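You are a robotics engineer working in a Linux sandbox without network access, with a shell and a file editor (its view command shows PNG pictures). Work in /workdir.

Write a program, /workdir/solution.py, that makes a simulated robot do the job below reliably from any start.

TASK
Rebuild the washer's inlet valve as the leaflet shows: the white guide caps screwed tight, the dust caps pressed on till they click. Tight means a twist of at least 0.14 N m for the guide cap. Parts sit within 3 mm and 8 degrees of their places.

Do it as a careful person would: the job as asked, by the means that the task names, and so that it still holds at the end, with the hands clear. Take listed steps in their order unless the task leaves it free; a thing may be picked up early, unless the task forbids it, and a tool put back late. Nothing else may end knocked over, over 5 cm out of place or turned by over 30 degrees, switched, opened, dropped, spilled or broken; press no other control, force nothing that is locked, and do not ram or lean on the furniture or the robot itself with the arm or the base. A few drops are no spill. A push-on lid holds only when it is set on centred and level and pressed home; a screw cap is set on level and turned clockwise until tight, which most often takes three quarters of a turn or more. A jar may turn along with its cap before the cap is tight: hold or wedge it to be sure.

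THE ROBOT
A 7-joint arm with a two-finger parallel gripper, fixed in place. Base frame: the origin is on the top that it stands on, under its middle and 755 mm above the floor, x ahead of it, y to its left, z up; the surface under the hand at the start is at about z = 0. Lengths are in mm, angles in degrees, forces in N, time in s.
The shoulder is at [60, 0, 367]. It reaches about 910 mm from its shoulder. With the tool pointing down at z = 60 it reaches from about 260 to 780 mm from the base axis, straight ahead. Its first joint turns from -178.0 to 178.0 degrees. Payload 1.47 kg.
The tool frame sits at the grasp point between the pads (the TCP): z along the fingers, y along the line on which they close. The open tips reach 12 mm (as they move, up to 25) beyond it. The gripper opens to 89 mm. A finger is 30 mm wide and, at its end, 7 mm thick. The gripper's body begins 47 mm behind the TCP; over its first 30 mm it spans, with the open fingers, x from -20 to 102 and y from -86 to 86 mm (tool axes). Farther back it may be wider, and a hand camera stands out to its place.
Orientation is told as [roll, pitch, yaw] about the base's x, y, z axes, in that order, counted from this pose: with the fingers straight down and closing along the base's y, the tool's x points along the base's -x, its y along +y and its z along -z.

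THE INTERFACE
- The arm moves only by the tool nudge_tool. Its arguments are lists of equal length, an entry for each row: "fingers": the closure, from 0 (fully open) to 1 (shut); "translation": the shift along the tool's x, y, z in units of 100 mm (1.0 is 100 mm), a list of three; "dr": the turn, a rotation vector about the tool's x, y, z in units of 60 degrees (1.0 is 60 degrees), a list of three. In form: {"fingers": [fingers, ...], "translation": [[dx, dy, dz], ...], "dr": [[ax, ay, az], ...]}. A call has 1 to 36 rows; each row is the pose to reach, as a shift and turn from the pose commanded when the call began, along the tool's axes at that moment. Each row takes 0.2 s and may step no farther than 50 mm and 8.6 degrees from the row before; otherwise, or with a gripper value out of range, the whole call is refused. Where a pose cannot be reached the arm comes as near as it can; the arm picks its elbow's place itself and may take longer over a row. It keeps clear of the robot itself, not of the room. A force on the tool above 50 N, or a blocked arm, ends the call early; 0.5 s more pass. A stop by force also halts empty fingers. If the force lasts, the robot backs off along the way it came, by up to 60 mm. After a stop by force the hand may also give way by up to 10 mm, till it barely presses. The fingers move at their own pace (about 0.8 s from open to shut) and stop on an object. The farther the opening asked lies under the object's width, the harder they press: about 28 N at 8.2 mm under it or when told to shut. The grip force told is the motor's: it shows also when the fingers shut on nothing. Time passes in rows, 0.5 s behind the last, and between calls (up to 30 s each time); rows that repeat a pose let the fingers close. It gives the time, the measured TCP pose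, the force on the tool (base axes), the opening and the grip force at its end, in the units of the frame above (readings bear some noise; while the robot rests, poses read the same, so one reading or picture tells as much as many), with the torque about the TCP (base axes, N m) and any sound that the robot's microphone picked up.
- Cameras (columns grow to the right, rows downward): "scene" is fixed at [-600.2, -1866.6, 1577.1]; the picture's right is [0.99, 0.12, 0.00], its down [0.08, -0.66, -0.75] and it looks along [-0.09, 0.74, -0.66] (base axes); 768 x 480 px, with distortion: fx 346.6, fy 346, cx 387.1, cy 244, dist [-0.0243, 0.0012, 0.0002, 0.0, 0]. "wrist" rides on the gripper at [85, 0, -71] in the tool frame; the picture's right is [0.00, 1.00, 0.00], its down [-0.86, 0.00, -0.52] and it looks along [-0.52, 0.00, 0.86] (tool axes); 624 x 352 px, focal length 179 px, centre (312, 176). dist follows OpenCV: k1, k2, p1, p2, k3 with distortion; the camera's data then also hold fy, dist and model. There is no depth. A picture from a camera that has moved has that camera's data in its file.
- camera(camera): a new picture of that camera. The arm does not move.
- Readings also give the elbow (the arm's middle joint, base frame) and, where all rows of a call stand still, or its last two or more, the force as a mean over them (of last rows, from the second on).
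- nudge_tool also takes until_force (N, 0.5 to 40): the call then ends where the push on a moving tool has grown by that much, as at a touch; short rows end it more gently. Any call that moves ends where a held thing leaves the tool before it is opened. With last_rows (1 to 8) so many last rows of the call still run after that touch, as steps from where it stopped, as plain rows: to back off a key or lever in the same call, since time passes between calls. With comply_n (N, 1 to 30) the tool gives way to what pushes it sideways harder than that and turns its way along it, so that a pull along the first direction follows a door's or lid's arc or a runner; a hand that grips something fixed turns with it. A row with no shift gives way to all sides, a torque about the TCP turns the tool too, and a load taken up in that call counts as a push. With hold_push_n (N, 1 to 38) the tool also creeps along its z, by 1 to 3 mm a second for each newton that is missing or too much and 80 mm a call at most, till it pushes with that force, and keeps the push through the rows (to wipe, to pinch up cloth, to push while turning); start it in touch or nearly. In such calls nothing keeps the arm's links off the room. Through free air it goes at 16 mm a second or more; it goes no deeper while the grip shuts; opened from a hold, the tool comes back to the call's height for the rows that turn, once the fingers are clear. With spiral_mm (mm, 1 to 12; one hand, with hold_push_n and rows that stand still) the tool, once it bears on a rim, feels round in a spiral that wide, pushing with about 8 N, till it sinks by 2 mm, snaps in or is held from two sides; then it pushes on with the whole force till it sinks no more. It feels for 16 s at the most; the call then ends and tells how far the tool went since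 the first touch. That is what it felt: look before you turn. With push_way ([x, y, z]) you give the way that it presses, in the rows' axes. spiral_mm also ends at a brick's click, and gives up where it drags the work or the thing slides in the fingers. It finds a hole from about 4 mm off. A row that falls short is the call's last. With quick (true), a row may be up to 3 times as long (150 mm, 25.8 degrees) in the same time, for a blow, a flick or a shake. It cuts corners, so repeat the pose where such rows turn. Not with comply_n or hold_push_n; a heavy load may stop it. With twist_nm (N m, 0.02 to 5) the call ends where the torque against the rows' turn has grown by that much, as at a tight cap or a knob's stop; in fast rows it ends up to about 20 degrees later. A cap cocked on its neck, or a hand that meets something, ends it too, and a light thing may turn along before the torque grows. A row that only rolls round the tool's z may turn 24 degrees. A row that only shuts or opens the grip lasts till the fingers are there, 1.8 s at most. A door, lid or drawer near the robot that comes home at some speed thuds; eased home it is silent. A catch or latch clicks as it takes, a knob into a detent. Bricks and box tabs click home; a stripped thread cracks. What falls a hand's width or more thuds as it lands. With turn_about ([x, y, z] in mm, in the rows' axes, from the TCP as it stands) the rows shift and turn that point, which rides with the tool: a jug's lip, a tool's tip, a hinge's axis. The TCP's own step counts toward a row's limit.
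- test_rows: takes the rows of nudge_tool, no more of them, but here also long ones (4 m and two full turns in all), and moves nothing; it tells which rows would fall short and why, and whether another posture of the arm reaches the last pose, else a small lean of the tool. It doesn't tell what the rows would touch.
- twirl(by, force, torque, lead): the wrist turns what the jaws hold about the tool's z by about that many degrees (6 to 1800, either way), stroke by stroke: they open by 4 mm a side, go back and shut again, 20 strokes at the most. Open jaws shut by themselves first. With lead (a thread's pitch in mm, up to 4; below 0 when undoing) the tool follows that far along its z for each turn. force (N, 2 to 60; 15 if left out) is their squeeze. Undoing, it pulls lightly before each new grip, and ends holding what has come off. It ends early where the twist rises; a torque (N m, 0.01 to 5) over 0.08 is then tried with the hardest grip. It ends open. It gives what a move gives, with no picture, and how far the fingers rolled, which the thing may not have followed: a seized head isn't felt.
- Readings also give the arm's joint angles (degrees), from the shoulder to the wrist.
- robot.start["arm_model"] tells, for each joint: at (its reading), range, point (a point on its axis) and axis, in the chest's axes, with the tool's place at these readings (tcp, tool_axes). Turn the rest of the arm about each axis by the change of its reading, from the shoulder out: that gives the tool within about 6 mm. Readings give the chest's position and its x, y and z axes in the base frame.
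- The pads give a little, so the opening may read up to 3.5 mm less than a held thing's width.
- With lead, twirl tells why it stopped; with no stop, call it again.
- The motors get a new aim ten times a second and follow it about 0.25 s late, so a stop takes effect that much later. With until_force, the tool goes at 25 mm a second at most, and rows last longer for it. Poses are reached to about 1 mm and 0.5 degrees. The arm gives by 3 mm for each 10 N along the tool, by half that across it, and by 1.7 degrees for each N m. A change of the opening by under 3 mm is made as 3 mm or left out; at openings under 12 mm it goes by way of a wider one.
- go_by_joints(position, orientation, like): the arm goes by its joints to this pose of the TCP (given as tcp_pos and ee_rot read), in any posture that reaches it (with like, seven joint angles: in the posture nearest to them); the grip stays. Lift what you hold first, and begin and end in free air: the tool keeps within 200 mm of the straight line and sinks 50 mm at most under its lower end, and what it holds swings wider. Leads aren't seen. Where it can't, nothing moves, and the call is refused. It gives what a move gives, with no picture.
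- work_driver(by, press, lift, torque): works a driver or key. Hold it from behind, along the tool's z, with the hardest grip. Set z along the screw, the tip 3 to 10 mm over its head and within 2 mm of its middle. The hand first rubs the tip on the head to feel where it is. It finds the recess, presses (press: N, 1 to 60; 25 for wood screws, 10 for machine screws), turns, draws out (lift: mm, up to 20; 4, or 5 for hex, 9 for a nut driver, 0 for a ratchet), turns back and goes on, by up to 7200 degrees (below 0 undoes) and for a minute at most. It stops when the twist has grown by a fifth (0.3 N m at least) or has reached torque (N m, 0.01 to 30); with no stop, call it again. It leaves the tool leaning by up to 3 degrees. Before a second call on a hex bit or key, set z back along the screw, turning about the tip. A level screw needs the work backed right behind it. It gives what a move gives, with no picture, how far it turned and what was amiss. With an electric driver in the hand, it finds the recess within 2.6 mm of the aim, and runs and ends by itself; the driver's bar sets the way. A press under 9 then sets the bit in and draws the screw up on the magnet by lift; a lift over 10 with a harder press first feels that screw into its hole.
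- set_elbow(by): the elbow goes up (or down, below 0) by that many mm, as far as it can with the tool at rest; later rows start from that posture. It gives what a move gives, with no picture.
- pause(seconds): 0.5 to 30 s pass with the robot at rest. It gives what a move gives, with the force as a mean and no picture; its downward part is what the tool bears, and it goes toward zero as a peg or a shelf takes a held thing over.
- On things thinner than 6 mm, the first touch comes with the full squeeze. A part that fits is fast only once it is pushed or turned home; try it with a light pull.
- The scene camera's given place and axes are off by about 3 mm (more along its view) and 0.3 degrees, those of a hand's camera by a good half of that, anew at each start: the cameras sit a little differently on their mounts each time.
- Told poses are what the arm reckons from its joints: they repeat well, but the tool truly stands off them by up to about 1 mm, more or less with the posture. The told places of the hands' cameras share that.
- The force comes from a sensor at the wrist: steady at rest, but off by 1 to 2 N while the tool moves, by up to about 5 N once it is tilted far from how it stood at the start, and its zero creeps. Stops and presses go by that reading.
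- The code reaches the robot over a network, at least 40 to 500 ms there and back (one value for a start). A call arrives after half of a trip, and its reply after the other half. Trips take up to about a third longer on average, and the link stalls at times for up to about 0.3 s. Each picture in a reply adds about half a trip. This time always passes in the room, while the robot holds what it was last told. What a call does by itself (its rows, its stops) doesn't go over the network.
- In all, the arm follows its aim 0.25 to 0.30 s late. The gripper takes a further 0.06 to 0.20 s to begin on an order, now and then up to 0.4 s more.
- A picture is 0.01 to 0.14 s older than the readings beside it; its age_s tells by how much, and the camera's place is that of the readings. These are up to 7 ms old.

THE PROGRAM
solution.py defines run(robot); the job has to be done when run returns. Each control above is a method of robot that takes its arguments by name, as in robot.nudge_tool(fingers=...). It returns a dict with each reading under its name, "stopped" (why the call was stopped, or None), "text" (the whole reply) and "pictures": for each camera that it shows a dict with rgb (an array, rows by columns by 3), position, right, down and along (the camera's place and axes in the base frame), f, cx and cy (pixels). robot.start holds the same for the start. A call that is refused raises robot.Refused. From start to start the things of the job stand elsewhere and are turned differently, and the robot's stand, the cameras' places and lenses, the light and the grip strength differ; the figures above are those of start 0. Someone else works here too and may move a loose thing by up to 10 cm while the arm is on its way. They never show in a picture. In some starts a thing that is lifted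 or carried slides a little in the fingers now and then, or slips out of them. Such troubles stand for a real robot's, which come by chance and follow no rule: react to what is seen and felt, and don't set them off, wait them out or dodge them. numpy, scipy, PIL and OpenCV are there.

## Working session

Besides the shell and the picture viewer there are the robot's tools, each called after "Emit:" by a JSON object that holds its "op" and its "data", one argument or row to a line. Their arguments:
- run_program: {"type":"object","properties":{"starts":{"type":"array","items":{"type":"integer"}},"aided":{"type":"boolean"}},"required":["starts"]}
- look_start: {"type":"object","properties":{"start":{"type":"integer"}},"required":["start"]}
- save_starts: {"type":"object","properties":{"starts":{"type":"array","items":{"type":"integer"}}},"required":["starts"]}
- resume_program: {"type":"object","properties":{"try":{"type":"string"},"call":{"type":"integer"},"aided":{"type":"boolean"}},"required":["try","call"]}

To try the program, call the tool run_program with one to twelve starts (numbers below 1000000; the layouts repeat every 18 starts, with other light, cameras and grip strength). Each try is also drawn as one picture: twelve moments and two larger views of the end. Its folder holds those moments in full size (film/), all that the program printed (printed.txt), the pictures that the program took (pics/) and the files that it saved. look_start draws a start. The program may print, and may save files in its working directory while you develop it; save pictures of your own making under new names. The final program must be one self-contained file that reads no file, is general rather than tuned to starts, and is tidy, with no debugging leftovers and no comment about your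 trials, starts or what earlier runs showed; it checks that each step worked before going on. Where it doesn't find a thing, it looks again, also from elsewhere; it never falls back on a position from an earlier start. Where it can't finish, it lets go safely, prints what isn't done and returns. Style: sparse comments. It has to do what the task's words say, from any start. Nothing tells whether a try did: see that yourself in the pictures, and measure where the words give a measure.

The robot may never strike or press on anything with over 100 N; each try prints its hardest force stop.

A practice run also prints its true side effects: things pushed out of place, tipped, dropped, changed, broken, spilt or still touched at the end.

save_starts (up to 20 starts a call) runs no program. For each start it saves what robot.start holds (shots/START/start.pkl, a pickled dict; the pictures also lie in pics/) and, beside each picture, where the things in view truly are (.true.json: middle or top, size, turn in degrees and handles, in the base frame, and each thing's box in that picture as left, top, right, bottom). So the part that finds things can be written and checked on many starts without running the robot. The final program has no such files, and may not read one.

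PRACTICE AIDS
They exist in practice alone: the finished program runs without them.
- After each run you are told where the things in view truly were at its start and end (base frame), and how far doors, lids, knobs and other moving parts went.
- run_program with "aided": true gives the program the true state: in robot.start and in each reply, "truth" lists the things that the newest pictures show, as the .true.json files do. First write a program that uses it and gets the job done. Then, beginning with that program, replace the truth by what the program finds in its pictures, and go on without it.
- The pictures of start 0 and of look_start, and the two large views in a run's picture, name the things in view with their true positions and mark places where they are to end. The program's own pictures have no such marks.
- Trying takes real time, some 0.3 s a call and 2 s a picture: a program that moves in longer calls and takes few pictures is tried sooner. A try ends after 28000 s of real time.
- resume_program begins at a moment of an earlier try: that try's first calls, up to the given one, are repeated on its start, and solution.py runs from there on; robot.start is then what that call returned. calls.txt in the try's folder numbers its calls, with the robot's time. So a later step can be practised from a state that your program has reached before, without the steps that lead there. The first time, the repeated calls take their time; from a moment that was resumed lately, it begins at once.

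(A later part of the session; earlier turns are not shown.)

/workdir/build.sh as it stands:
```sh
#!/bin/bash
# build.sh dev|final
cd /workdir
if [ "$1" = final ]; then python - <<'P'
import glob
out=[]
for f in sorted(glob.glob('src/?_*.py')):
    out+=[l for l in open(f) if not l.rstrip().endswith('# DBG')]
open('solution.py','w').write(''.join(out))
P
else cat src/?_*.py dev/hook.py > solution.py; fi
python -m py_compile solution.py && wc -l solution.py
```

```bash
cd /workdir; cat src/e_job.py
```

```text
# ---------------------------------------------------------------- the parts

@dataclass(frozen=True, eq=False)
class Kind:
    name: str
    shape: list
    usual: float        # how well a plain view of it matches
    width: float        # between the fingers
    grip: float         # height of the finger tips above its foot
    mouth: float        # height of its foot where it may first touch the valve,
    rest: float         # where it comes to rest,
    home: float         # and where it ends
    period: int = 0     # the turn after which it looks the same, unless it is round
    across: int = 270   # the hand's yaw, counted from the part's
    squeeze: float = 9

    @property
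    def height(self):
        return max(piece.top for piece in self.shape)

    @property
    def girth(self):
        return 2 * self.shape[0].r

    @property
    def core(self):
        return [piece for piece in self.shape if isinstance(piece, Round)]


diaphragm = Kind('diaphragm', DIAPHRAGM, 0.65, 14, 9.5, 45.3, 40, 40, squeeze=4.5)
plunger = Kind('plunger', PLUNGER, 0.33, 9, 16, 56, 47, 47)
guide_cap = Kind('guide cap', GUIDE_CAP, 0.6, 38, 13, 77, 40.3, 34)
coils = [Kind(f'{c} coil', coil(c), 0.5, 31, 10, 94, 62, 62, 360) for c in ('red', 'yellow', 'blue')]
screen = Kind('screen', SCREEN, 0.45, 3, 14, 56, 46, 46, 180, 180)
dust_caps = [Kind(f'{c} dust cap', dust_cap(c), 0.65, 32, 19, 68, 35, 34) for c in ('red', 'blue')]

STEPS = ([(kind, seat) for kind in (diaphragm, plunger, guide_cap) for seat in SEATS[::-1]] + list(zip(coils, SEATS))
         + [(screen, inlet) for inlet in INLETS] + list(zip(dust_caps, INLETS)))
TIGHT = 0.14
PITCH = 2
TRAY_FLOOR = 5
LEVEL = 150


@dataclass(eq=False)
class Part:
    kind: Kind
    shape: list
    pose: Pose
    score: float = 1.0

    @property
    def middle(self):
        return self.pose.world(self.kind.height / 2 * UP)

    @property
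    def stands(self):
        return self.pose.axes[2, 2] > 0.9

    @property
    def points(self):
        return rims(self.shape, self.pose)

    def above(self, tool):
        """The tool raised till the fingers are clear of the part."""
        return tool.shifted(max(12, self.points[:, 2].max() + 8 - lowest(tool, self.kind.width)) * UP)

    def lookout(self, tool):
        """The tool raised to where it has a close view of the part."""
        return tool.shifted(max(35, self.above(tool).at[2] - tool.at[2]) * UP)


def postures(kind, fallen):
    """The shapes and poses in which such a part may be seen on a floor at the origin."""
    shape = kind.core if kind in coils else kind.shape
    rolls = range(-90, 90, 30) if kind is screen else [-90]
    for roll in rolls:
        yield shape + [HOLDER] * (kind is plunger), upright(0, 0, 0, roll)
    if fallen:
        tilts = [turn('z', heading) @ turn('y', 103 if kind is diaphragm else 90) @ turn('z', roll)
                 for heading in range(0, 180 if kind in (plunger, *coils) else 360, 15) for roll in rolls[::3]]
        tilts += [DOWN] * (kind in (diaphragm, *dust_caps)) + [np.eye(3)] * (kind is plunger)
        for axes in tilts:
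            pose = Pose(-kind.height / 2 * axes[:, 2], axes)
            yield shape, pose.shifted(-rims(kind.core, pose)[:, 2].min() * UP)


def top_grasp(part, yaw, lean=0.0, aside=0.0):
    axes = hand(yaw, lean)
    return Pose(part.pose.at + part.kind.grip * UP - axes @ [aside, 0, tip(part.kind.width)], axes)


def top_grasps(part, goal):
    """Ways to take a standing part and bring it to the goal: the tool's pose, the opening, and how awkward it is."""
    kind = part.kind
    plain = part.pose.yaw + kind.across if kind.period else 180
    turns = (0, -9, 9, -18, 18) if kind in coils else (0, 180) if kind is screen else range(-90, 91, 15)
    leans = {lean_for(part.pose.at, goal), lean_for(part.pose.at), 0}
    for by, lean, spare, aside in product(turns, leans, (14, 8), (0, -8, 8)):
        cost = 0.004 * abs(by) + 0.1 * (max(leans) - lean) + 0.15 * (14 - spare) + 0.12 * abs(aside)
        yield top_grasp(part, plain + by, lean, aside), kind.width + spare, cost


def side_grasps(part):
    """Ways to take a fallen part, as for top_grasps; the more upright it can then be held, the better."""
    kind, axis = part.kind, part.pose.axes[:, 2]
    heading = math.degrees(math.atan2(axis[1], axis[0]))
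    yaws = range(90, 271, 45) if axis[2] < -0.9 else (heading, heading + 180)
    leans = (0, -15, 15, -30, 30) if kind.width > 25 else (0,)
    inward = turn('z', bearing(part.middle)) @ turn('y', lean_for(part.middle)) @ turn('z', -bearing(part.middle))
    floor = part.points[:, 2].min()
    for yaw, lean, depth, spare in product(yaws, leans, (7, 3), (14, 8)):
        axes = inward @ hand(yaw, lean)
        tool = Pose(part.pose.world(19.5 * UP) - axes[:, 2] * (tip(kind.girth) - depth), axes)
        tool = tool.shifted(max(0, floor + 1.5 - lowest(tool, kind.girth)) * UP)
        cost = 0.04 * righting(tool.holds(part.pose))[0] + 0.15 * (7 - depth) + 0.15 * (14 - spare)
        yield tool, kind.girth + spare, cost


def righting(own):
    """The least tilt at which a part held like this can be set down, and the hand's lean for that."""
    return min((math.degrees(math.acos(np.clip((hand(0, lean) @ own.axes)[2, 2], -1, 1))), lean)
               for lean in range(-60, 36))


def coil_yaw(view, part):
    """The coil's yaw, by where the colour of its terminal block stands out."""
    block = [(x, 17.4, 18) for x in range(-8, 9)] + [(x, y, 18) for x in (-8, -7, 7, 8) for y in (15.6, 16.5)]
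    beside = [(x, y, 18) for x in (-10.8, -9.8, 9.8, 10.8) for y in (15.6, 16.5, 17.4)]
    poses = [upright(*part.pose.at, yaw) for yaw in range(360)]
    on, off = (view.tint(part.shape[0].colour, np.array([pose.world(points) for pose in poses]))
               for points in (block, beside))
    return poses[uniform_filter1d(on - off, 5, mode='wrap').argmax()]


# ---------------------------------------------------------------- the job

class Job:
    def __init__(self, robot):
        self.robot, self.arm = robot, Arm(robot)
        self.mount = np.zeros(6)
        self.todo = list(STEPS)
        self.posts = {**{seat: [SEAT] for seat in SEATS}, **{inlet: [INLET] for inlet in INLETS}}
        self.valve = None
        self.trays, self.stock, self.misses = [], [], []
        self.dropped = set()
        self.held = self.taken_from = None

    # ------------------------------------------------------------ finding the valve

    @property
    def valve_shape(self):
        return [PLATE] + [piece.moved(*post, 0) for post, pieces in self.posts.items() for piece in pieces]

    def look(self):
        view = View(self.robot.camera(camera='wrist')['pictures']['wrist'], self.arm.tool, self.arm.gap, self.mount)
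        if self.held:
            view.in_the_way.append((self.held.shape, self.arm.tool.carries(self.held.pose)))
        return view

    def look_from(self, x, y, z=LEVEL):
        goal = Pose(outward(np.array([x, y, z], float), z, 670), hand(180))
        self.arm.travel(goal, min(z, LEVEL), None if self.held else OPEN)
        if z > LEVEL or norm(goal.at - self.valve.at) > 270:
            self.arm.unfold(goal)
        return self.look()

    def look_down_on(self, part):
        """A view with the camera straight above the part."""
        z = max(120, part.pose.at[2] + 70)
        options = [Pose(part.pose.at * [1, 1, 0] + z * UP - LENS[0] * hand(yaw)[:, 0], hand(yaw)) for yaw in (180, 270, 90)]
        self.arm.travel(max(options, key=lambda tool: min(radius(tool.at), 240)), z, OPEN)
        return self.look()

    def spot_valve(self, view, x, y):
        """The best pose of the valve round (x, y), found by the pattern of its five posts."""
        groups = {}
        for post, pieces in self.posts.items():
            groups.setdefault(tuple(piece for piece in pieces if isinstance(piece, Round)), []).append(post)
        maps = {}
        for rounds, posts in groups.items():
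            xs, ys, scores = view.scan(rounds, upright(x, y, 0), (180, 300), 2)
            maps.update(dict.fromkeys(posts, np.float32(maximum_filter(scores, 3))))
        guesses = []
        for yaw in range(-180, 180, 2):
            total = sum(cv2.warpAffine(scores, np.c_[np.eye(2), -(turn('z', yaw)[:2, :2] @ post)[::-1] / 2],
                                       scores.shape[::-1]) for post, scores in maps.items())
            i, j = np.unravel_index(total.argmax(), total.shape)
            guesses.append((total[i, j], xs[i], ys[j], yaw))
        poses = [settle(view, self.valve_shape, upright(x, y, 0, yaw), True) for _, x, y, yaw in sorted(guesses)[-8:]]
        return max(poses, key=lambda pose: view.match(self.valve_shape, pose)[0])

    def track_valve(self, view):
        """Corrects the valve's pose by this view; false if it isn't there."""
        shape = self.valve_shape
        pose, _ = max((locate(view, shape, self.valve.shifted(0, yaw), 8, 1) for yaw in (0, -3, 3)), key=lambda f: f[1])
        pose = settle(view, shape, settle(view, shape, pose, True), True)
        found = view.match(shape, pose, tinted=False)[0] > 0.27
        note('valve', pose.at[:2], pose.yaw, view.match(shape, pose, tinted=False)[0])  # DBG
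        if found:
            self.valve = pose
        return found

    def find_valve(self):
        for x, y in ((300, -250), (300, -50), (300, -450), (380, -250)):
            overview = self.look_from(x, y, 250)
            self.valve = self.spot_valve(overview, x, y)
            note('spotted', self.valve.at, self.valve.yaw)  # DBG
            if self.track_valve(self.look_from(self.valve.at[0] + 20, self.valve.at[1])):
                return overview
        raise Stuck('the valve is not in sight')

    def find_trays(self, view):
        xs, ys = np.arange(60, 560, 4.0), np.arange(-850, 350, 4.0)
        green = cv2.blur(view.floor('green', xs, ys, TRAY_FLOOR), (55, 55), borderType=cv2.BORDER_CONSTANT)
        for _, x, y in peaks(xs, ys, green, 150, 0.3):
            if all(math.dist((x, y), tray) > 150 for tray in self.trays):
                self.trays.append((x, y))

    def begin(self):
        """Finds the valve and the trays, and from several views of the valve how the camera sits on the hand."""
        arm = self.arm
        arm.move(np.r_[np.minimum(arm.aim.at[:2], (380, -200)), 330])
        arm.by_joints(Pose(np.array([300.0, -250, 250]), hand(180)))
        views = [self.find_valve()]
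        self.find_trays(views[0])
        arm.go(Pose(outward(self.valve.at, 120), hand(180)))
        views.append(self.look())
        for by in (-80, 160, 80):
            arm.roll(by)
            views.append(self.look())
        arm.roll(-160)
        surveys = [self.look_from(x + 20, y) for x, y in self.trays]
        views += surveys

        def place(x):
            for view in views:
                view.remount(x[3:])
            return upright(x[0], x[1], 0, x[2])

        x = fit(views, self.valve_shape, place, np.r_[self.valve.at[:2], self.valve.yaw, self.mount],
                [5, 5, 5, 3, 3, 3, 0.5, 0.5, 0.5], (6, 5, 4, 3, 2.5, 2, 1.5, 1.25, 1, 1))
        self.valve, self.mount = place(x), x[3:]
        note('calibration', x, [view.match(self.valve_shape, self.valve)[0] for view in views])  # DBG
        for view, tray in zip(surveys, self.trays):
            self.take_stock(view, *tray)

    # ------------------------------------------------------------ finding the parts

    def floor_under(self, view, at):
        """The height of the plate, a tray or the table, whichever lies round this point."""
        if (np.abs(self.valve.local(at)) < PLATE.hi)[:2].all():
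            return PLATE.top
        ring = HOLDER.ring(24, TRAY_FLOOR, np.linspace(0, 2 * np.pi, 36)) + at * [1, 1, 0]
        return TRAY_FLOOR * (view.tint('green', ring[None])[0] >= view.tint('wood', ring[None])[0])

    def take_stock(self, view, x, y):
        """Lists anew the parts that lie round (x, y)."""
        view.in_the_way.append((self.valve_shape, self.valve))
        found = []
        for kind in dict.fromkeys(kind for kind, _ in self.todo):
            for shape, pose in postures(kind, kind in self.dropped):
                scan = view.scan(shape, pose.shifted([x, y, TRAY_FLOOR]), 120, 1.5)
                found += [Part(kind, shape, Pose(np.r_[at, pose.at[2] + TRAY_FLOOR], pose.axes), score / kind.usual)
                          for score, *at in peaks(*scan, 8, 0.5 * kind.usual)]
        known = [part for part in self.stock if abs(part.middle[:2] - (x, y)).max() <= 120]
        self.stock = [part for part in self.stock if part not in known]
        for part in sorted(found, key=lambda part: -part.score - 0.3 * (part.kind.width > 10)):
            if view.sees(part.middle[None])[0] and self.is_new(part):
                ray = part.middle - view.camera.at
                part.pose = part.pose.shifted(ray / ray[2] * (self.floor_under(view, part.middle) - TRAY_FLOOR))
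                self.stock.append(part)
                view.in_the_way.append((part.shape, part.pose))
        self.stock += [part for part in known if self.is_new(part) and view.sees(part.points).mean() < 0.85]
        note('stock', *[f'{p.kind.name} {p.middle[0]:.0f} {p.middle[1]:.0f} {p.middle[2]:.0f} {p.score:.2f}{"" if p.stands else " LIES"};' for p in self.stock if abs(p.pose.at[:2] - (x, y)).max() <= 120])  # DBG

    def is_new(self, part):
        return all(norm(part.middle - other.middle) > 17 for other in self.stock)

    def misses_near(self, part):
        return sum(kind is part.kind and norm(at - part.middle) < 8 for kind, at in self.misses)

    def find(self, kind):
        """Looks for such a part on the trays, then round them, and at last also for one that has fallen over."""
        def promise(part):
            return part.score - 0.15 * self.misses_near(part)

        def best_round(spot, reach=120):
            return max((part for part in self.stock if part.kind is kind and self.misses_near(part) < 4
                        and abs(part.middle[:2] - spot).max() <= reach), key=promise, default=None)

        spots = list(self.trays)
        for x, y in self.trays:
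            out = math.copysign(100, y - self.valve.at[1])
            spots += [(x + 100, y + out), (x - 100, y + out), (x + 25, y - 2 * out), (x - 100, y - 1.2 * out)]
        for _ in range(2):
            for spot in sorted(spots, key=lambda spot: -promise(best_round(spot)) if best_round(spot) else 0):
                self.take_stock(self.look_from(spot[0] + 20, spot[1]), *spot)
                if best_round(spot) and best_round(spot).score > 0.66:
                    return best_round(spot)
            if best_round(0, math.inf):
                return best_round(0, math.inf)
            self.dropped.add(kind)
        raise Stuck(f'no {kind.name} is in sight')

    # ------------------------------------------------------------ picking up

    def fixtures(self):
        """Points to keep off: the valve, the trays' rims, the leaflet that leans between them, and what is beyond."""
< truncated lines 310-365 >
...(pose.at - part.pose.at) > 3 and part.stands:
            raise Setback('it is not between the fingers')
        arm.move(gap=max(0, kind.width - kind.squeeze), rest=2)
        if not (arm.holding and kind.width - 6 < arm.gap < (kind.width if part.stands else kind.girth + 4) + 4):
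            raise Setback('the fingers did not get hold of it')
        own = arm.tool.holds(part.pose)
        self.held, self.taken_from = Part(kind, kind.shape, Pose(own.at * [1, 0, 1], own.axes)), arm.aim

    def sight_coil(self, part, reach):
        view = self.look_down_on(part)
        self.sight(view, part, reach)
        part.pose = coil_yaw(view, part)
        note('coil yaw', part.pose.yaw, self.valve.yaw if part.pose.at[2] > 20 else -90)  # DBG

    def pick(self, part, goal=None):
        """Lifts the part. If it is meant for a goal, another part that is in the way is put aside first."""
        try:
            if part.stands and part.kind in coils:
                self.sight_coil(part, 10)
            grasps = top_grasps(part, part.pose.at if goal is None else goal) if part.stands else side_grasps(part)
            tool, gap, blocker = self.choose(part, grasps)
            if blocker and goal is not None:
                self.pick(blocker)
                self.put_aside()
                raise Setback(f'a {blocker.kind.name} was in its way')
            self.grip(part, tool, gap)
        except Setback:
            self.misses.append((part.kind, part.middle))
            raise
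        self.stock = [other for other in self.stock if other is not part]
        self.misses = [(kind, at) for kind, at in self.misses if norm(at - part.middle) > 100]
        self.arm.lift(22, step=10)
        self.arm.mind()

    def let_go(self):
        kind, self.held = self.held.kind, None
        self.arm.move(gap=self.arm.gap + 12)
        self.arm.lift(kind.height - kind.grip + 10)

    def set_down(self, tool):
        self.arm.travel(tool.shifted(22 * UP), 160)
        self.arm.feel_down(tool.at[2] - 2)
        self.let_go()

    def put_aside(self):
        """Sets the held part on the table in front of a tray, as upright as the hand can."""
        held, gap = self.held, self.arm.gap + 12
        points = np.concatenate([self.fixtures()] + [part.points for part in self.stock])
        spots = [np.array([x + 155, y + math.copysign(out, y - self.valve.at[1]), 0])
                 for x, y in self.trays for out in (0, 40, 80, 120)]
        options = []
        for spot, yaw in product(spots, range(90, 271, 45)):
            tool = Pose(np.zeros(3), hand(yaw, righting(held.pose)[1]))
            part = Part(held.kind, held.kind.core, tool.carries(held.pose))
            tool.at = spot - np.r_[part.middle[:2], min(part.points[:, 2].min(), lowest(tool, gap) - 1.5)]
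            room = min(clearance(tool, gap, points), np.linalg.norm(points - spot, axis=1).min() - 20, 25)
            if room > 3 and norm(spot) < 745:
                options.append((0.02 * abs(yaw - 180) + 0.01 * norm(spot - self.arm.aim.at) - room, spot, tool))
        for _, spot, tool in sorted(options, key=lambda option: option[0]):
            if self.arm.reaches(tool):
                note('ASIDE', spot, angles(tool.axes), righting(held.pose))  # DBG
                self.set_down(tool)
                self.stock.append(Part(held.kind, held.kind.core, upright(*spot), 0.5))
                return
        self.set_down(self.taken_from)

    # ------------------------------------------------------------ setting in

    def tool_for(self, post, height):
        """The tool's pose that holds the part upright over the post, with its foot at this height."""
        kind, own = self.held.kind, self.held.pose
        axes = self.valve.axes @ own.axes.T
        if not kind.period:
            axes = turn('z', self.valve.yaw + kind.across - angles(axes)[2]) @ axes
        elif abs(wrap(angles(axes)[2] - 170)) > 90:
            axes = turn('z', kind.period) @ axes
        return Pose(self.valve.world([*post, height]) - axes @ own.at, axes)

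    @property
    def foot(self):
        return self.arm.tool.world(self.held.pose.at)[2]

    def check_hold(self, view):
        """Notes how far the part has slid or swung in the fingers."""
        held, tool = self.held, self.arm.tool
        del view.in_the_way[1:]
        pad = np.array([0, 0, tip(self.arm.gap) - 5])
        slides = np.array([(x, 0, z) for x in np.arange(-5, 5.1, 0.5) for z in np.arange(-3, 12, 0.5)])
        slight = slides[np.abs(slides).max(1) <= 1.5]
        best = max(view.match(held.shape, tool.carries(held.pose), slight @ tool.axes.T).max() + 0.12, 0.4)
        note('in hand', view.match(held.shape, tool.carries(held.pose), slight @ tool.axes.T).max())  # DBG
        for own in [Pose(pad, turn('y', swing)).carries(held.pose.shifted(-pad)) for swing in range(-20, 21, 4)]:
            scores = view.match(held.shape, tool.carries(own), slides @ tool.axes.T)
            if scores.max() > best:
                best, held.pose = scores.max(), own.shifted(slides[scores.argmax()])
                note('SLID', scores.max(), spin_of(own.axes @ DOWN), slides[scores.argmax()])  # DBG

    def carry(self, post):
        kind = self.held.kind
        clear = max(65, *(piece.top for piece in self.valve_shape)) + 14
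        self.arm.travel(self.tool_for(post, kind.mouth + (12 if kind.mouth > 70 else 22)),
                        self.tool_for(post, clear).at[2])
        view = self.look()
        if not self.track_valve(view):
            self.find_valve()
            raise Setback('the valve was not where it was seen')
        if kind is not screen:
            self.check_hold(view)

    def insert(self, post):
        """Lowers the held part till it rests, and feels round for the way where it catches."""
        arm, kind = self.arm, self.held.kind
        arm.go(self.tool_for(post, kind.mouth + 7))
        free, bottom = arm.force, self.tool_for(post, kind.rest - 7).at
        lowest, centre, tries = math.inf, bottom[:2], 0
        while tries < 25:
            touched = arm.feel_down(bottom[2])
            arm.mind()
            note('down', self.foot, arm.aim.at[:2] - bottom[:2], arm.force - free)  # DBG
            if not touched:
                raise Setback('it met no seat')
            tries += 1
            if self.foot < kind.rest + (1.3 if tries < 5 else 2.5 if kind.rest < 45 else 6):
                return
            if self.foot < lowest - 1:
                lowest, tries = self.foot, 0
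                centre = arm.aim.at[:2] + np.clip(0.15 * (arm.force - free)[:2], -0.6, 0.6)
            aside = 0.45 * math.sqrt(tries) * turn('z', 137.5 * tries)[:2, 0]
            arm.move(np.r_[centre + aside, arm.aim.at[2] + 2 * (tries > 0)])
        raise Setback('it would not go in')

    # ------------------------------------------------------------ making fast

    def screw(self, part, post):
        """Screws the guide cap down, bearing on it so that the valve stays put. The turn till it was well tight."""
        arm, kind, turned, firm = self.arm, guide_cap, 0, 0
        arm.travel(part.above(top_grasp(part, 180)), 135, kind.width + 9)
        for _ in range(8):
            height = max(kind.home, kind.rest - PITCH * turned / 360) + kind.grip + tip(kind.width)
            arm.move(self.valve.world([*post, height + 1.5]), hand(angles(arm.aim.axes)[2]), step=15, rest=0)
            arm.roll(-125 - arm.joints[6])
            arm.move(gap=kind.width - kind.squeeze)
            arm.mind()
            arm.lift(-1.5)
            arm.bear_down()
            before = angles(arm.tool.axes)[2]
            free = arm.roll(250, PITCH, 20 if turned < 700 else 10, twist_nm=0.1)
            turned += (before - angles(arm.tool.axes)[2] + 10) % 360 - 10
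            note('  stroke', turned, arm.reply['wrist_torque'], arm.force, arm.tool.at - arm.aim.at, [round(j) for j in arm.joints])  # DBG
            while not free and firm < 10 and arm.joints[6] < 160:
                arm.bear_down()
                arm.move(axes=arm.aim.axes @ turn('z', 2))
                turned += 2
                twist = arm.reply['wrist_torque'][2]
                firm += (twist > 1.4 * TIGHT) + 10 * (twist > 2.4 * TIGHT)
                note('  step', arm.reply['wrist_torque'], arm.force, arm.tool.at - arm.aim.at)  # DBG
            arm.move(gap=kind.width + 9)
            if firm >= 10:
                note('screwed', turned)  # DBG
                arm.lift(kind.height - kind.grip + 10)
                arm.roll(-arm.joints[6])
                return turned
        raise Stuck('a guide cap would not get tight')

    def press(self, kind, post, most):
        """Presses on the part with shut fingers till it clicks, or with this force at the most."""
        arm, clicks = self.arm, self.arm.clicks
        axes = hand(180, lean_for(self.valve.world([*post, 0])) / 2)
        top = self.valve.world([*post, kind.home + kind.height]) - axes[:, 2] * tip(0)
        arm.travel(Pose(top + 25 * UP, axes), 135, 0)
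        free = arm.force[2]
        arm.feel_down(top[2] - 4)
        while arm.force[2] - free < most and arm.clicks == clicks and arm.aim.at[2] > top[2] - 16:
            arm.move(arm.aim.at - (1.5 if 10 < most - arm.force[2] + free else 0.7) * UP, step=1)
        note('pressed', arm.force, arm.tool.at[2] - top[2], arm.clicks - clicks)  # DBG
        arm.lift(25)

    def align(self, part, post, within):
        """Turns the coil on its stem till its terminals face the inlets. True if they do."""
        for _ in range(4):
            self.sight_coil(part, 3)
            if abs(wrap(part.pose.yaw - self.valve.yaw)) < within:
                return True
            note('ALIGN')  # DBG
            self.grip(part, *self.choose(part, top_grasps(part, part.pose.at))[:2])
            tool = self.tool_for(post, part.kind.home + 1)
            self.arm.move(tool.at, tool.axes)
            self.let_go()
        return False

    def inspect(self, kind, post):
        """The part as it sits on its post, if it is there."""
        view = self.look_from(self.valve.at[0] + 20, self.valve.at[1], 135)
        if not self.track_valve(view):
            self.find_valve()
            view = self.look()
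        view.in_the_way.append((self.valve_shape, self.valve))
        home = Pose(self.valve.world([*post, kind.home]), self.valve.axes)
        ups = np.arange(-2, kind.mouth - kind.home + 2, 0.25)
        scores = view.match(kind.shape[1:] if kind is screen else kind.core, home, ups[:, None] * UP)
        note('check', scores.max(), ups[scores.argmax()])  # DBG
        if scores.max() > 0.42 * kind.usual:
            return Part(kind, kind.core if kind in coils else kind.shape, home.shifted(ups[scores.argmax()] * UP))
        return None

    def fasten(self, part, post, clicks):
        """Screws, presses or turns the part home. True if it then sits as it should."""
        kind = part.kind
        if kind in coils:
            return part.pose.at[2] < kind.home + 3 and self.align(part, post, 4.5)
        if kind is guide_cap:
            if part.pose.at[2] > kind.rest + 4:
                return False
            self.screw(part, post)
            seen = self.inspect(kind, post)
            if not seen or seen.pose.at[2] > kind.home + 3:
                raise Stuck('a guide cap is tight but not down on its seat')
            return True
        if kind in dust_caps:
            for _ in range(2):
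                if self.arm.clicks == clicks and part.pose.at[2] < kind.home + 15:
                    self.press(kind, post, 40)
            return self.arm.clicks > clicks and self.inspect(kind, post) is not None
        for most in (4, 10):
            if part and part.pose.at[2] > kind.home + 1.9:
                self.press(kind, post, most)
                part = self.inspect(kind, post)
        return part is not None and part.pose.at[2] < kind.home + 3

    # ------------------------------------------------------------ the steps

    def fit_part(self, kind, post):
        note('=====', kind.name, post)  # DBG
        clicks, tries = self.arm.clicks, 0
        for attempt in range(16):
            try:
                if self.held and tries > 1:
                    self.set_down(self.taken_from)
                if not self.held:
                    part = self.inspect(kind, post) if attempt else None
                    if part and self.fasten(part, post, clicks):
                        self.posts[post] += [piece.moved(0, 0, kind.home) for piece in kind.shape if piece.colour]
                        return
                    if part: note('SITS BADLY', part.pose.at, part.pose.yaw)  # DBG
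                    tries, part = math.inf, part or self.find(kind)
                    self.pick(part, self.valve.world([*post, 0]))
                    if not part.stands:
                        self.put_aside()
                        raise Setback('it had to be stood up')
                    tries = 0
                tries += 1
                self.carry(post)
                self.insert(post)
                self.let_go()
            except Setback as setback:
                print(f'Trying the {kind.name} again: {setback}.')
                note('SETBACK', setback)  # DBG
                self.back_off()
        raise Stuck(f'the {kind.name} could not be fitted')

    def check_coils(self):
        """The coils sit loosely, so later work may have turned them."""
        for kind, seat in zip(coils, SEATS):
            home = Pose(self.valve.world([*seat, kind.home]), self.valve.axes)
            if not self.align(Part(kind, kind.core, home), seat, 5.5):
                raise Stuck(f'the {kind.name} is not turned right')

    def back_off(self):
        """Raises the hand off whatever it is at, and lets go of nothing but what is lost already."""
        arm = self.arm
        if self.held and not arm.holding:
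            self.dropped.add(self.held.kind)
            self.held = None
        if not self.held:
            arm.move(gap=max(arm.opening, arm.gap + 8))
        arm.lift(max(0, min(45, 135 - arm.aim.at[2]) if radius(arm.aim.at) > 190 else 68 - arm.aim.at[2]))

    def withdraw(self):
        self.back_off()
        if self.held:
            self.set_down(self.taken_from)
        self.arm.travel(Pose(np.array([300.0, -250, 250]), hand(180)), LEVEL, OPEN)


def run(robot):
    job = Job(robot)
    try:
        job.begin()
        while job.todo:
            job.fit_part(*job.todo[0])
            job.todo.pop(0)
        job.check_coils()
        print('The valve is rebuilt.')
    except (Stuck, Setback, robot.Refused) as trouble:
        note('STUCK', trouble)  # DBG
        print(f'Stopped: {trouble}. Not done:', ', '.join(kind.name for kind, _ in job.todo) or 'the last check')
    try:
        job.withdraw()
    except (Setback, robot.Refused) as trouble:
        print(f'The hand could not be drawn clear: {trouble}.')
```

```bash
cd /workdir; sed -n 305,372p src/e_job.py; cat dev/hook.py dev/drop.py dev/lib.py
```

```text
    # ------------------------------------------------------------ picking up

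    def fixtures(self):
        """Points to keep off: the valve, the trays' rims, the leaflet that leans between them, and what is beyond."""
        x, ys = max(x for x, _ in self.trays), [y for _, y in self.trays]
        leaflet = [(x + 145 + 0.74 * z, y, z) for y in np.arange(min(ys) + 100, max(ys) - 90, 15) for z in range(0, 270, 15)]
        beyond = [(x + 285, y, z) for y in range(-900, 400, 30) for z in range(0, 160, 30)]
        return np.concatenate([rims(self.valve_shape, self.valve), np.reshape(leaflet + beyond, (-1, 3))]
                              + [rims([TRAY], upright(x, y, 0)) for x, y in self.trays])

    def neighbours(self, part):
        return [other for other in self.stock
                if 17 < norm(other.middle - part.middle) < 170 and self.misses_near(other) < 2]

    def choose(self, part, grasps):
        """The best grasp in reach: the tool's pose, the opening, and the part that is in its way or view, if any."""
        fixed, own, others = self.fixtures(), part.points, {other: other.points for other in self.neighbours(part)}
        fixed = fixed[np.linalg.norm(fixed - part.middle, axis=1) < 300]
        options = []
        for tool, gap, cost in grasps:
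            eye = part.lookout(tool).world(LENS)
            rooms = {other: min(clearance(tool, gap, points), 5) - 12 * hidden(other.shape, other.pose, eye, own).mean()
                     for other, points in others.items()}
            room = min(clearance(tool, gap, fixed), 5)
            if room > 0.3:
                blocker = min((other for other in rooms if rooms[other] < 1.2), key=rooms.get, default=None)
                options.append((cost - min([room, *rooms.values()]), tool, gap, blocker))
        options.sort(key=lambda option: option[0])
        unreached, skip = [], 2 * self.misses_near(part)
        for _, tool, gap, blocker in options[skip:] + options[:skip]:
            if not any(np.allclose(tool.axes, axes) for axes in unreached):
                if self.arm.reaches(tool):
                    note('grasp', _, angles(tool.axes), gap, tool.holds(part.pose).at, blocker and blocker.kind.name)  # DBG
                    return tool, gap, blocker
                unreached.append(tool.axes)
        raise Setback('it is out of reach')

    def sight(self, view, part, reach):
        """Corrects the part's pose by this view."""
        view.in_the_way += [(other.shape, other.pose) for other in self.neighbours(part)]
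        turns = part.kind is screen or not part.stands
        pose, score = max((locate(view, part.shape, part.pose.shifted(0, by), reach)
                           for by in (range(-18, 19, 6) if turns else [0])), key=lambda found: found[1])
        note('near', part.kind.name, score, pose.at, pose.yaw)  # DBG
        if score < 0.5 * part.kind.usual:
            raise Setback('it is not where it was seen')
        part.pose = settle(view, part.shape, pose, turns)

    def grip(self, part, tool, gap):
        """Takes hold of the part by this grasp, corrected by a close look."""
        arm, kind, hold = self.arm, part.kind, part.pose.holds(tool)
        arm.travel(part.lookout(tool), 135, gap)
        self.sight(self.look(), part, 10)
        tool = part.pose.carries(hold)
        arm.go(part.above(tool))
        if not any(arm.move(tool.at, step=5, until_force=6) for _ in range(2)) and arm.tool.at[2] > tool.at[2] + 2:
            raise Setback('the fingers met something beside it')
        pose, score = locate(self.look(), part.shape, part.pose, 5)
        note('between', score, pose.at - part.pose.at)  # DBG
        if score > 0.5 * kind.usual and norm(pose.at - part.pose.at) > 3 and part.stands:
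            raise Setback('it is not between the fingers')
        arm.move(gap=max(0, kind.width - kind.squeeze), rest=2)
        if not (arm.holding and kind.width - 6 < arm.gap < (kind.width if part.stands else kind.girth + 4) + 4):
            raise Setback('the fingers did not get hold of it')
        own = arm.tool.holds(part.pose)
        self.held, self.taken_from = Part(kind, kind.shape, Pose(own.at * [1, 0, 1], own.axes)), arm.aim



import pickle, traceback
_run = run
LOG = []


def _fmt(a):
    if isinstance(a, (float, np.floating)): return '%.2f' % a
    if isinstance(a, (np.ndarray, list, tuple)): return '[' + ' '.join(_fmt(b) for b in a) + ']'
    return str(a)


def note(*a):
    LOG.append('#%d ' % Spy.calls + ' '.join(map(_fmt, a)))


class Spy:
    calls = 0
    def __init__(s, robot):
        s.r = robot; s.start = robot.start; s.Refused = robot.Refused; s.shots = []; s.last = robot.start; s.prev = {}
    def __getattr__(s, name):
        def call(**kw):
            Spy.calls += 1
            r = getattr(s.r, name)(**kw)
            if name == 'test_rows': return r
            for t in r['text'].split('\n'):
                if t.startswith(('stopped', 'heard')) and 'changed by as much' not in t and 'torque grew' not in t or 'short' in t: note('>>', t[:200], s.last['tcp_pos'], r.get('tcp_pos'))
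            if name == 'camera':
                s.shots.append((Spy.calls, dict({k: v for k, v in s.last.items() if k != 'truth'}, pictures=r['pictures'], truth=r.get('truth'))))
                p = np.array(s.last['tcp_pos'])
                if r.get('truth'):
                    T = [t for t in r['truth'] if any(k in t['name'] for k in ('coil', 'cap', 'screen', 'plunger', 'diaph'))]
                    t = min(T, key=lambda t: norm(np.array(t['centre']) - p + [0, 0, 20]), default=None)
                    b = [(t['centre'][:2], t['yaw']) for t in r['truth'] if 'body' in t['name']]
                    odd = [(t['name'], t['centre'], t['yaw'], t['tilt']) for t in T if t['tilt'] > 2 or t['foot_top_z'][0] < 4]
                    note('   pic t%.0f' % s.last['clock'], p, 'gap', s.last['finger_gap'], 'J', [round(j) for j in s.last['joint angles']], t and (t['name'], t['centre'], t['yaw'], t['tilt'], t['foot_top_z'][0]), b, 'ODD' * bool(odd), odd or '')
            else:
                s.last = r
            return r
        return call


def run(robot):
    spy = Spy(robot)
    try:
        _run(spy)
    except Exception:
        note(traceback.format_exc()); print(traceback.format_exc()[-700:])
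    finally:
        pickle.dump(spy.shots, open('shots.pkl', 'wb'))
        open('log.txt', 'w').write('\n'.join(LOG) + '\n')
        print('t', spy.last['clock'], 'calls', Spy.calls, [l[:70] for l in LOG if any(k in l for k in ('SETB', 'STUCK', 'SLID', 'SITS', 'ALIGN', 'ASIDE'))][:6])


def _drop_test(robot):
    job = Job(robot); arm = job.arm
    job.begin()
    rng = np.random.default_rng(int(abs(job.valve.at[0] * 977)))
    kinds = KINDS(rng); res = []
    for kind in kinds:
        note('=====', kind.name)
        try:
            part = job.find(kind); job.pick(part, job.valve.at)
        except (Setback, Stuck) as e:
            note('SETBACK first', e); job.back_off()
            if job.held: job.set_down(job.taken_from)
            continue
        others = [(kind, p.middle) for p in job.stock if p.kind is kind and p.score > 0.6] * 4
        at = outward(arm.aim.at, 135); at[:2] += rng.uniform(-25, 25, 2)
        arm.travel(Pose(at, hand(180 + rng.uniform(-60, 60), rng.uniform(-50, -35) if norm(at) > 450 else rng.uniform(25, 35))), 135)
        arm.move(arm.aim.at + np.r_[rng.uniform(-30, 30, 2), 0], gap=60, step=15, rest=3)
        arm.move(rest=6)
        job.back_off()
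        out = 'never'
        for n in range(7):
            try:
                if job.held: job.set_down(job.taken_from)
                job.misses += others
                try: part = job.find(kind)
                finally: job.misses = [m for m in job.misses if not any(m is o for o in others)]
                note('FOUND', part.middle, part.pose.axes[:, 2], part.score)
                job.pick(part, job.valve.at)
                if part.stands:
                    job.look(); job.set_down(job.taken_from); out = n; break
                job.look(); job.put_aside()
            except Setback as e:
                note('SETBACK', e); job.back_off()
            except Stuck as e:
                note('STUCK', e); job.back_off(); out = 'stuck'; break
        job.dropped.clear()
        res.append((kind.name, out))
    job.withdraw()
    print(res)


KINDS = lambda rng: [dust_caps[rng.integers(2)], guide_cap, coils[rng.integers(3)], [diaphragm, screen][rng.integers(2)]]
_run = _drop_test
import pickle,sys,glob,time
for f in ('a_head','b_shapes','c_vision'): exec(compile(open(f'/workdir/src/{f}.py').read(),f,'exec'))
np.set_printoptions(precision=2,suppress=True,linewidth=200)
def rot(rpy): return Rotation.from_euler('xyz', rpy, degrees=True).as_matrix() @ DOWN
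def load(run): return pickle.load(open(f'/workdir/runs/{run}/shots.pkl','rb'))
def mk(r,mount=np.zeros(6)):
    v=View(r['pictures']['wrist'],Pose(np.array(r['tcp_pos']),rot(r['ee_rot'])),r['finger_gap'],mount); v.raw=r['pictures']['wrist']['rgb']; return v
def draw(v,items,s=5,pad=8,pitch=1.5):
    U=[]
    for shape,pose in items:
        p,n,seen=v.outline(shape,pose,pitch); U.append(v.project(p[seen]))
    A=np.concatenate(U)
    if not len(A): return np.zeros((10,10,3),np.uint8)
    lo=np.maximum(A.min(0)-pad,0).astype(int); hi=np.minimum(A.max(0)+pad+1,[624,352]).astype(int)
    if s>20: s=s/max(hi-lo)
    im=cv2.resize(v.raw[lo[1]:hi[1],lo[0]:hi[0]],None,fx=s,fy=s,interpolation=cv2.INTER_CUBIC)
    for u,c in zip(U,[(255,0,255),(0,255,255),(255,255,0)]*20):
        for p in u:
            q=(p-lo+.5)*s-.5; cv2.circle(im,(int(round(q[0])),int(round(q[1]))),1,c,-1)
    return im[::-1,::-1]
def tile(ims,out='/workdir/v/a.png',W=1500):
    rows=[];cur=[];w=0
    for i in ims:
        if cur and w+i.shape[1]>W: rows.append(cur);cur=[];w=0
        cur.append(i);w+=i.shape[1]+3
    rows.append(cur)
    H=sum(max(i.shape[0] for i in r)+3 for r in rows); W=max(sum(i.shape[1]+3 for i in r) for r in rows)
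    O=np.zeros((H,W,3),np.uint8);y=0
    for r in rows:
        x=0
        for i in r: O[y:y+i.shape[0],x:x+i.shape[1]]=i; x+=i.shape[1]+3
        y+=max(i.shape[0] for i in r)+3
    cv2.imwrite(out,O[...,::-1])
def shape_of(n):
    if 'coil' in n: return coil(n.split()[0])
    if 'dust' in n: return dust_cap(n.split()[0])
    return {'valve diaphragm':DIAPHRAGM,'steel plunger':PLUNGER,'guide cap':GUIDE_CAP,'inlet screen':SCREEN}.get(n)
def tpose(t):
    p=upright(*t['centre'][:2],t['foot_top_z'][0],t['yaw'])
    if 'coil' in t['name']: p.at=p.world([0,-1.6,0]).round()
    return p
RUNS=['007_start2','008_start3','008_start4','008_start7','008_start11']
BARE=[SEAT.moved(*s,0) for s in SEATS]+[INLET.moved(*s,0) for s in INLETS]+[PLATE]
def crop(v,P,half,n=240):
    d=np.array(P,float)-v.camera.at; L=np.linalg.norm(d); d/=L
    r=np.cross(d,[0,0,1]); r/=np.linalg.norm(r); dn=np.cross(d,r)
    a,b=np.meshgrid(np.linspace(-half,half,n),np.linspace(-half,half,n))
    uv=v.project(np.array(P)+a[...,None]*r+b[...,None]*dn).astype(np.float32)
    return cv2.remap(v.raw,uv[...,0],uv[...,1],cv2.INTER_LANCZOS4)
import re
def logof(run): return open(f'/workdir/runs/{run}/log.txt').read().split('\n')
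def mount_of(run):
    l=[l for l in logof(run) if 'calibration' in l][0]
    return np.array(l.split('[')[1].split(']')[0].split(),float)[3:]
def nears(run,word):
    S=dict(load(run))
    for l in logof(run):
        if ' near ' in l and word in l: yield int(l.split()[0][1:]),S,l
def nearest(r,word,xy=None):
    xy=r['tcp_pos'][:2] if xy is None else xy
    return min([t for t in r['truth'] if word in t['name']],key=lambda t:norm(np.array(t['centre'][:2])-xy))
R10=['009_start2','009_start5']+[f'010_start{s}' for s in (2,6,8,9,10,12,13,15,16,17,18)]
```

```bash
cd /workdir; ./build.sh final; ls runs | tail -8
```

```text
1214 solution.py
012_start23
012_start24
012_start25
012_start26
013_start27
013_start28
013_start29
013_start30
```

```bash
cd /workdir; for s in 27 28; do echo "######## $s"; grep -E "=====|FOUND|near|grasp|SETB|STUCK|ASIDE|between|>>|ODD" runs/013_start$s/log.txt | sed -E 's/pic t[0-9]+ .*ODD/ODD/' | awk '{k=$0; sub(/^#[0-9]+ +/,"",k); if (k!=p) print; p=k}' | cut -c1-210 | head -70; done
```

```text
######## 27
#27 ===== blue dust cap
#32 grasp -5.00 [0.00 0.00 180.00] 46 [0.00 0.00 43.50] None
#35 near blue dust cap 0.67 [227.67 -560.69 5.00] -90.00
#38 between 0.70 [-0.19 -0.07 0.00]
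#52    ODD [[blue dust cap [247.00 -540.00 21.00] -43.00 90]]
#56 FOUND [247.50 -539.50 20.80] [0.71 0.71 0.00] 0.86
#57 grasp -2.91 [0.00 0.00 -135.00] 45.60 [-19.50 0.00 21.53] None
#60    ODD [[blue dust cap [247.00 -540.00 21.00] -43.00 90]]
#60 near blue dust cap 0.68 [234.15 -553.81 20.80] -45.00
#63    ODD [[blue dust cap [247.00 -540.00 21.00] -43.00 90]]
#63 between 0.71 [-0.06 0.54 0.00]
#66    ODD [[blue dust cap [248.00 -540.00 43.00] -43.00 90]]
#67 ASIDE [443.00 114.00 0.00] [-0.00 60.00 90.00] [29.80 -60]
#79    ODD [[blue dust cap [444.00 129.00 20.00] 164.00 180]]
#79 FOUND [442.21 129.37 18.70] [0.00 0.00 1.00] 1.21
#80 grasp -5.00 [0.00 0.00 180.00] 46 [0.00 0.00 43.50] None
#83    ODD [[blue dust cap [444.00 129.00 20.00] 164.00 180]]
#83 near blue dust cap 0.68 [442.19 128.00 0.00] -90.00
#86    ODD [[blue dust cap [444.00 129.00 20.00] 164.00 180]]
#86 between 0.64 [-0.00 0.18 0.00]
#89    ODD [[blue dust cap [444.00 128.00 41.00] 164.00 180]]
#95 ===== guide cap
#100    ODD [[blue dust cap [444.00 128.00 20.00] 164.00 180]]
#101 grasp -5.00 [0.00 0.00 180.00] 52 [0.00 0.00 37.02] None
#104    ODD [[blue dust cap [444.00 128.00 20.00] 164.00 180]]
#104 near guide cap 0.61 [349.95 64.77 5.00] -90.00
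#107    ODD [[blue dust cap [444.00 128.00 20.00] 164.00 180]]
#107 between 0.56 [-0.08 -0.16 0.00]
#121    ODD [[guide cap [281.00 310.00 19.00] 117.00 90] [blue dust cap [444.00 128.00 20.00] 164.00 180]]
#125    ODD [[blue dust cap [444.00 128.00 20.00] 164.00 180]]
#129    ODD [[guide cap [281.00 310.00 19.00] 117.00 90] [blue dust cap [444.00 128.00 20.00] 164.00 180]]
#136    ODD [[blue dust cap [444.00 128.00 20.00] 164.00 180]]
#153 FOUND [326.67 -222.20 27.70] [-0.00 -1.00 0.00] 0.55
#154 grasp 0.30 [0.00 30.00 -90.00] 52.40 [16.89 -0.00 26.74] guide cap
#154 SETBACK it is out of reach
#159    ODD [[blue dust cap [444.00 128.00 20.00] 164.00 180]]
#163    ODD [[guide cap [281.00 310.00 19.00] 117.00 90] [blue dust cap [444.00 128.00 20.00] 164.00 180]]
#167    ODD [[blue dust cap [444.00 128.00 20.00] 164.00 180]]
#171    ODD [[guide cap [281.00 310.00 19.00] 117.00 90] [blue dust cap [444.00 128.00 20.00] 164.00 180]]
#182    ODD [[blue dust cap [444.00 128.00 20.00] 164.00 180]]
#196 FOUND [341.41 -263.45 27.70] [0.00 1.00 0.00] 0.54
#197 grasp 2.01 [0.00 30.00 90.00] 52.40 [16.89 -0.00 26.74] guide cap
#198 grasp 2.28 [0.00 0.00 -75.00] 52.40 [-19.50 0.00 16.99] guide cap
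#201    ODD [[blue dust cap [444.00 128.00 20.00] 164.00 180]]
#201 near guide cap 0.11 [327.83 -277.15 27.70] -3.00
#201 SETBACK it is not where it was seen
#207    ODD [[blue dust cap [444.00 128.00 20.00] 164.00 180]]
#211    ODD [[guide cap [281.00 310.00 19.00] 117.00 90] [blue dust cap [444.00 128.00 20.00] 164.00 180]]
#215    ODD [[blue dust cap [444.00 128.00 20.00] 164.00 180]]
#219    ODD [[guide cap [281.00 310.00 19.00] 117.00 90] [blue dust cap [444.00 128.00 20.00] 164.00 180]]
#230    ODD [[blue dust cap [444.00 128.00 20.00] 164.00 180]]
#244 FOUND [339.95 -220.74 27.70] [-0.00 -1.00 0.00] 0.51
#245 grasp -3.12 [0.00 30.00 -90.00] 52.40 [16.89 -0.00 26.74] None
#248    ODD [[blue dust cap [444.00 128.00 20.00] 164.00 180]]
#248 near guide cap 0.41 [333.85 -187.55 27.70] 180.00
#251    ODD [[blue dust cap [444.00 128.00 20.00] 164.00 180]]
#251 between 0.27 [-1.67 1.19 0.00]
#252 SETBACK the fingers did not get hold of it
#258    ODD [[blue dust cap [444.00 128.00 20.00] 164.00 180]]
#262    ODD [[guide cap [281.00 310.00 19.00] 117.00 90] [blue dust cap [444.00 128.00 20.00] 164.00 180]]
#266    ODD [[blue dust cap [444.00 128.00 20.00] 164.00 180]]
#270    ODD [[guide cap [281.00 310.00 19.00] 117.00 90] [blue dust cap [444.00 128.00 20.00] 164.00 180]]
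#281    ODD [[blue dust cap [444.00 128.00 20.00] 164.00 180]]
#295 FOUND [326.67 -222.21 27.70] [-0.00 -1.00 0.00] 0.54
#296 grasp -3.80 [0.00 0.00 90.00] 52.40 [-19.50 0.00 16.99] None
#299    ODD [[blue dust cap [444.00 128.00 20.00] 164.00 180]]
#299 near guide cap 0.07 [317.73 -187.36 27.70] 180.00
#299 SETBACK it is not where it was seen
#305    ODD [[blue dust cap [444.00 128.00 20.00] 164.00 180]]
#309    ODD [[guide cap [281.00 310.00 19.00] 117.00 90] [blue dust cap [444.00 128.00 20.00] 164.00 180]]
######## 28
#27 ===== red dust cap
#32 grasp -5.00 [0.00 0.00 180.00] 46 [0.00 0.00 43.50] None
#35 near red dust cap 0.73 [177.78 -630.28 5.00] -90.00
#38 between 0.70 [-0.28 -0.14 0.00]
#42 >> out of reach, approached as far as the arm can: row 8 (row 8: the arm is stretched; short by 4.0 mm and 10.0 degrees) [177.80 -629.70 134.70] [165.50 -637.40 135.10]
#44 >> out of reach, approached as far as the arm can: row 1 (row 1: the arm is stretched; short by 3.0 mm and 5.0 degrees) [165.60 -637.60 135.10] [165.00 -637.10 135.40]
#58 FOUND [169.50 -617.50 23.70] [0.00 0.00 1.00] 0.98
#59 grasp -4.94 [0.00 0.00 -165.00] 46 [0.00 0.00 43.50] None
#62 near red dust cap 0.69 [170.65 -617.18 5.00] -90.00
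#65 between 0.63 [-0.23 -0.23 0.00]
#74 ===== guide cap
#80 grasp -5.00 [0.00 -0.31 180.00] 52 [0.07 0.00 37.02] None
#83 near guide cap 0.65 [299.44 64.90 5.00] -90.00
#86 between 0.54 [0.10 -0.25 0.00]
#100 FOUND [278.00 43.00 35.00] [0.00 0.00 1.00] 1.02
#101 grasp -4.88 [0.00 -3.89 150.00] 52 [0.88 0.00 36.99] None
#104 near guide cap 0.56 [278.34 42.75 5.00] -90.00
#107 between 0.57 [0.00 0.25 0.00]
#116 ===== blue coil
#124 near blue coil 0.83 [295.44 -530.43 5.00] -90.00
#125 grasp -5.00 [0.00 0.00 -179.00] 45 [0.00 0.00 34.56] None
#129 near blue coil 0.60 [294.41 -530.19 5.00] -89.00
#132 between 0.63 [0.35 0.08 0.00]
#138 >> heard: thud [317.00 -541.30 134.20] [301.00 -531.30 134.90]
#148    ODD [[blue solenoid coil [339.00 -564.00 23.00] -133.00 17]]
#152 FOUND [334.50 -563.50 18.95] [0.00 0.00 1.00] 1.30
#155    ODD [[blue solenoid coil [339.00 -564.00 23.00] -133.00 17]]
#155 near blue coil 0.76 [333.90 -562.80 5.00] -90.00
#156 grasp -4.31 [0.00 0.00 -179.00] 45 [0.00 0.00 34.56] None
#160    ODD [[blue solenoid coil [339.00 -564.00 23.00] -133.00 17]]
#160 near blue coil 0.41 [330.90 -562.91 5.00] -89.00
#163    ODD [[blue solenoid coil [339.00 -564.00 23.00] -133.00 17]]
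#163 between 0.26 [-2.03 0.13 0.00]
#166    ODD [[blue solenoid coil [338.00 -562.00 45.00] -129.00 17]]
#172 ===== diaphragm
#177    ODD [[blue solenoid coil [339.00 -562.00 23.00] -129.00 17]]
#178 grasp -5.00 [0.00 -16.00 180.00] 28 [2.62 0.00 34.06] None
#181    ODD [[blue solenoid coil [339.00 -562.00 23.00] -129.00 17]]
#181 near diaphragm 0.69 [178.92 59.33 5.00] -90.00
#184    ODD [[blue solenoid coil [339.00 -562.00 23.00] -129.00 17]]
#184 between 0.68 [0.11 0.10 0.00]
#190 >> heard: thud [260.40 121.40 135.20] [267.20 142.00 135.00]
#198    ODD [[valve diaphragm [412.00 87.00 9.00] 98.00 104] [blue solenoid coil [339.00 -562.00 23.00] -129.00 17]]
#202    ODD [[blue solenoid coil [339.00 -562.00 23.00] -129.00 17]]
#206    ODD [[valve diaphragm [412.00 87.00 9.00] 98.00 104] [blue solenoid coil [339.00 -562.00 23.00] -129.00 17]]
#210    ODD [[blue solenoid coil [339.00 -562.00 23.00] -129.00 17]]
#210 FOUND [256.00 111.50 13.63] [0.00 0.97 -0.22] 0.85
#211 grasp -0.09 [-2.98 -1.70 -89.96] 34 [-19.01 -0.02 17.93] None
#214    ODD [[valve diaphragm [412.00 87.00 9.00] 98.00 104] [blue solenoid coil [339.00 -562.00 23.00] -129.00 17]]
#214 near diaphragm 0.05 [247.71 113.12 15.40] 18.00
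#214 SETBACK it is not where it was seen
#221    ODD [[valve diaphragm [412.00 87.00 9.00] 98.00 104] [blue solenoid coil [339.00 -562.00 23.00] -129.00 17]]
#229    ODD [[blue solenoid coil [339.00 -562.00 23.00] -129.00 17]]
#229 FOUND [218.50 113.00 13.63] [0.00 0.97 -0.22] 0.76
#230 grasp -0.90 [-6.32 -4.49 -89.75] 34 [-18.86 0.20 20.51] None
#233    ODD [[valve diaphragm [412.00 87.00 9.00] 98.00 104] [blue solenoid coil [339.00 -562.00 23.00] -129.00 17]]
#233 near diaphragm 0.05 [221.48 112.02 15.40] -12.00
#233 SETBACK it is not where it was seen
#240    ODD [[valve diaphragm [412.00 87.00 9.00] 98.00 104] [blue solenoid coil [339.00 -562.00 23.00] -129.00 17]]
#244 FOUND [416.43 84.19 7.85] [0.00 0.00 1.00] 0.66
#245 grasp -4.82 [0.00 0.00 135.00] 28 [0.00 0.00 34.43] None
#248    ODD [[valve diaphragm [412.00 87.00 9.00] 98.00 104] [blue solenoid coil [339.00 -562.00 23.00] -129.00 17]]
#248 near diaphragm 0.27 [409.53 87.32 0.00] -90.00
#248 SETBACK it is not where it was seen
#255    ODD [[valve diaphragm [412.00 87.00 9.00] 98.00 104] [blue solenoid coil [339.00 -562.00 23.00] -129.00 17]]
#258 FOUND [307.64 -286.50 8.63] [0.97 0.00 -0.22] 0.73
#259 grasp 1.72 [0.00 0.00 180.00] 34 [-19.00 0.00 16.05] diaphragm
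#263    ODD [[blue solenoid coil [339.00 -562.00 23.00] -129.00 17]]
#263 near diaphragm 0.11 [309.08 -270.87 10.40] -108.00
#263 SETBACK it is not where it was seen
```

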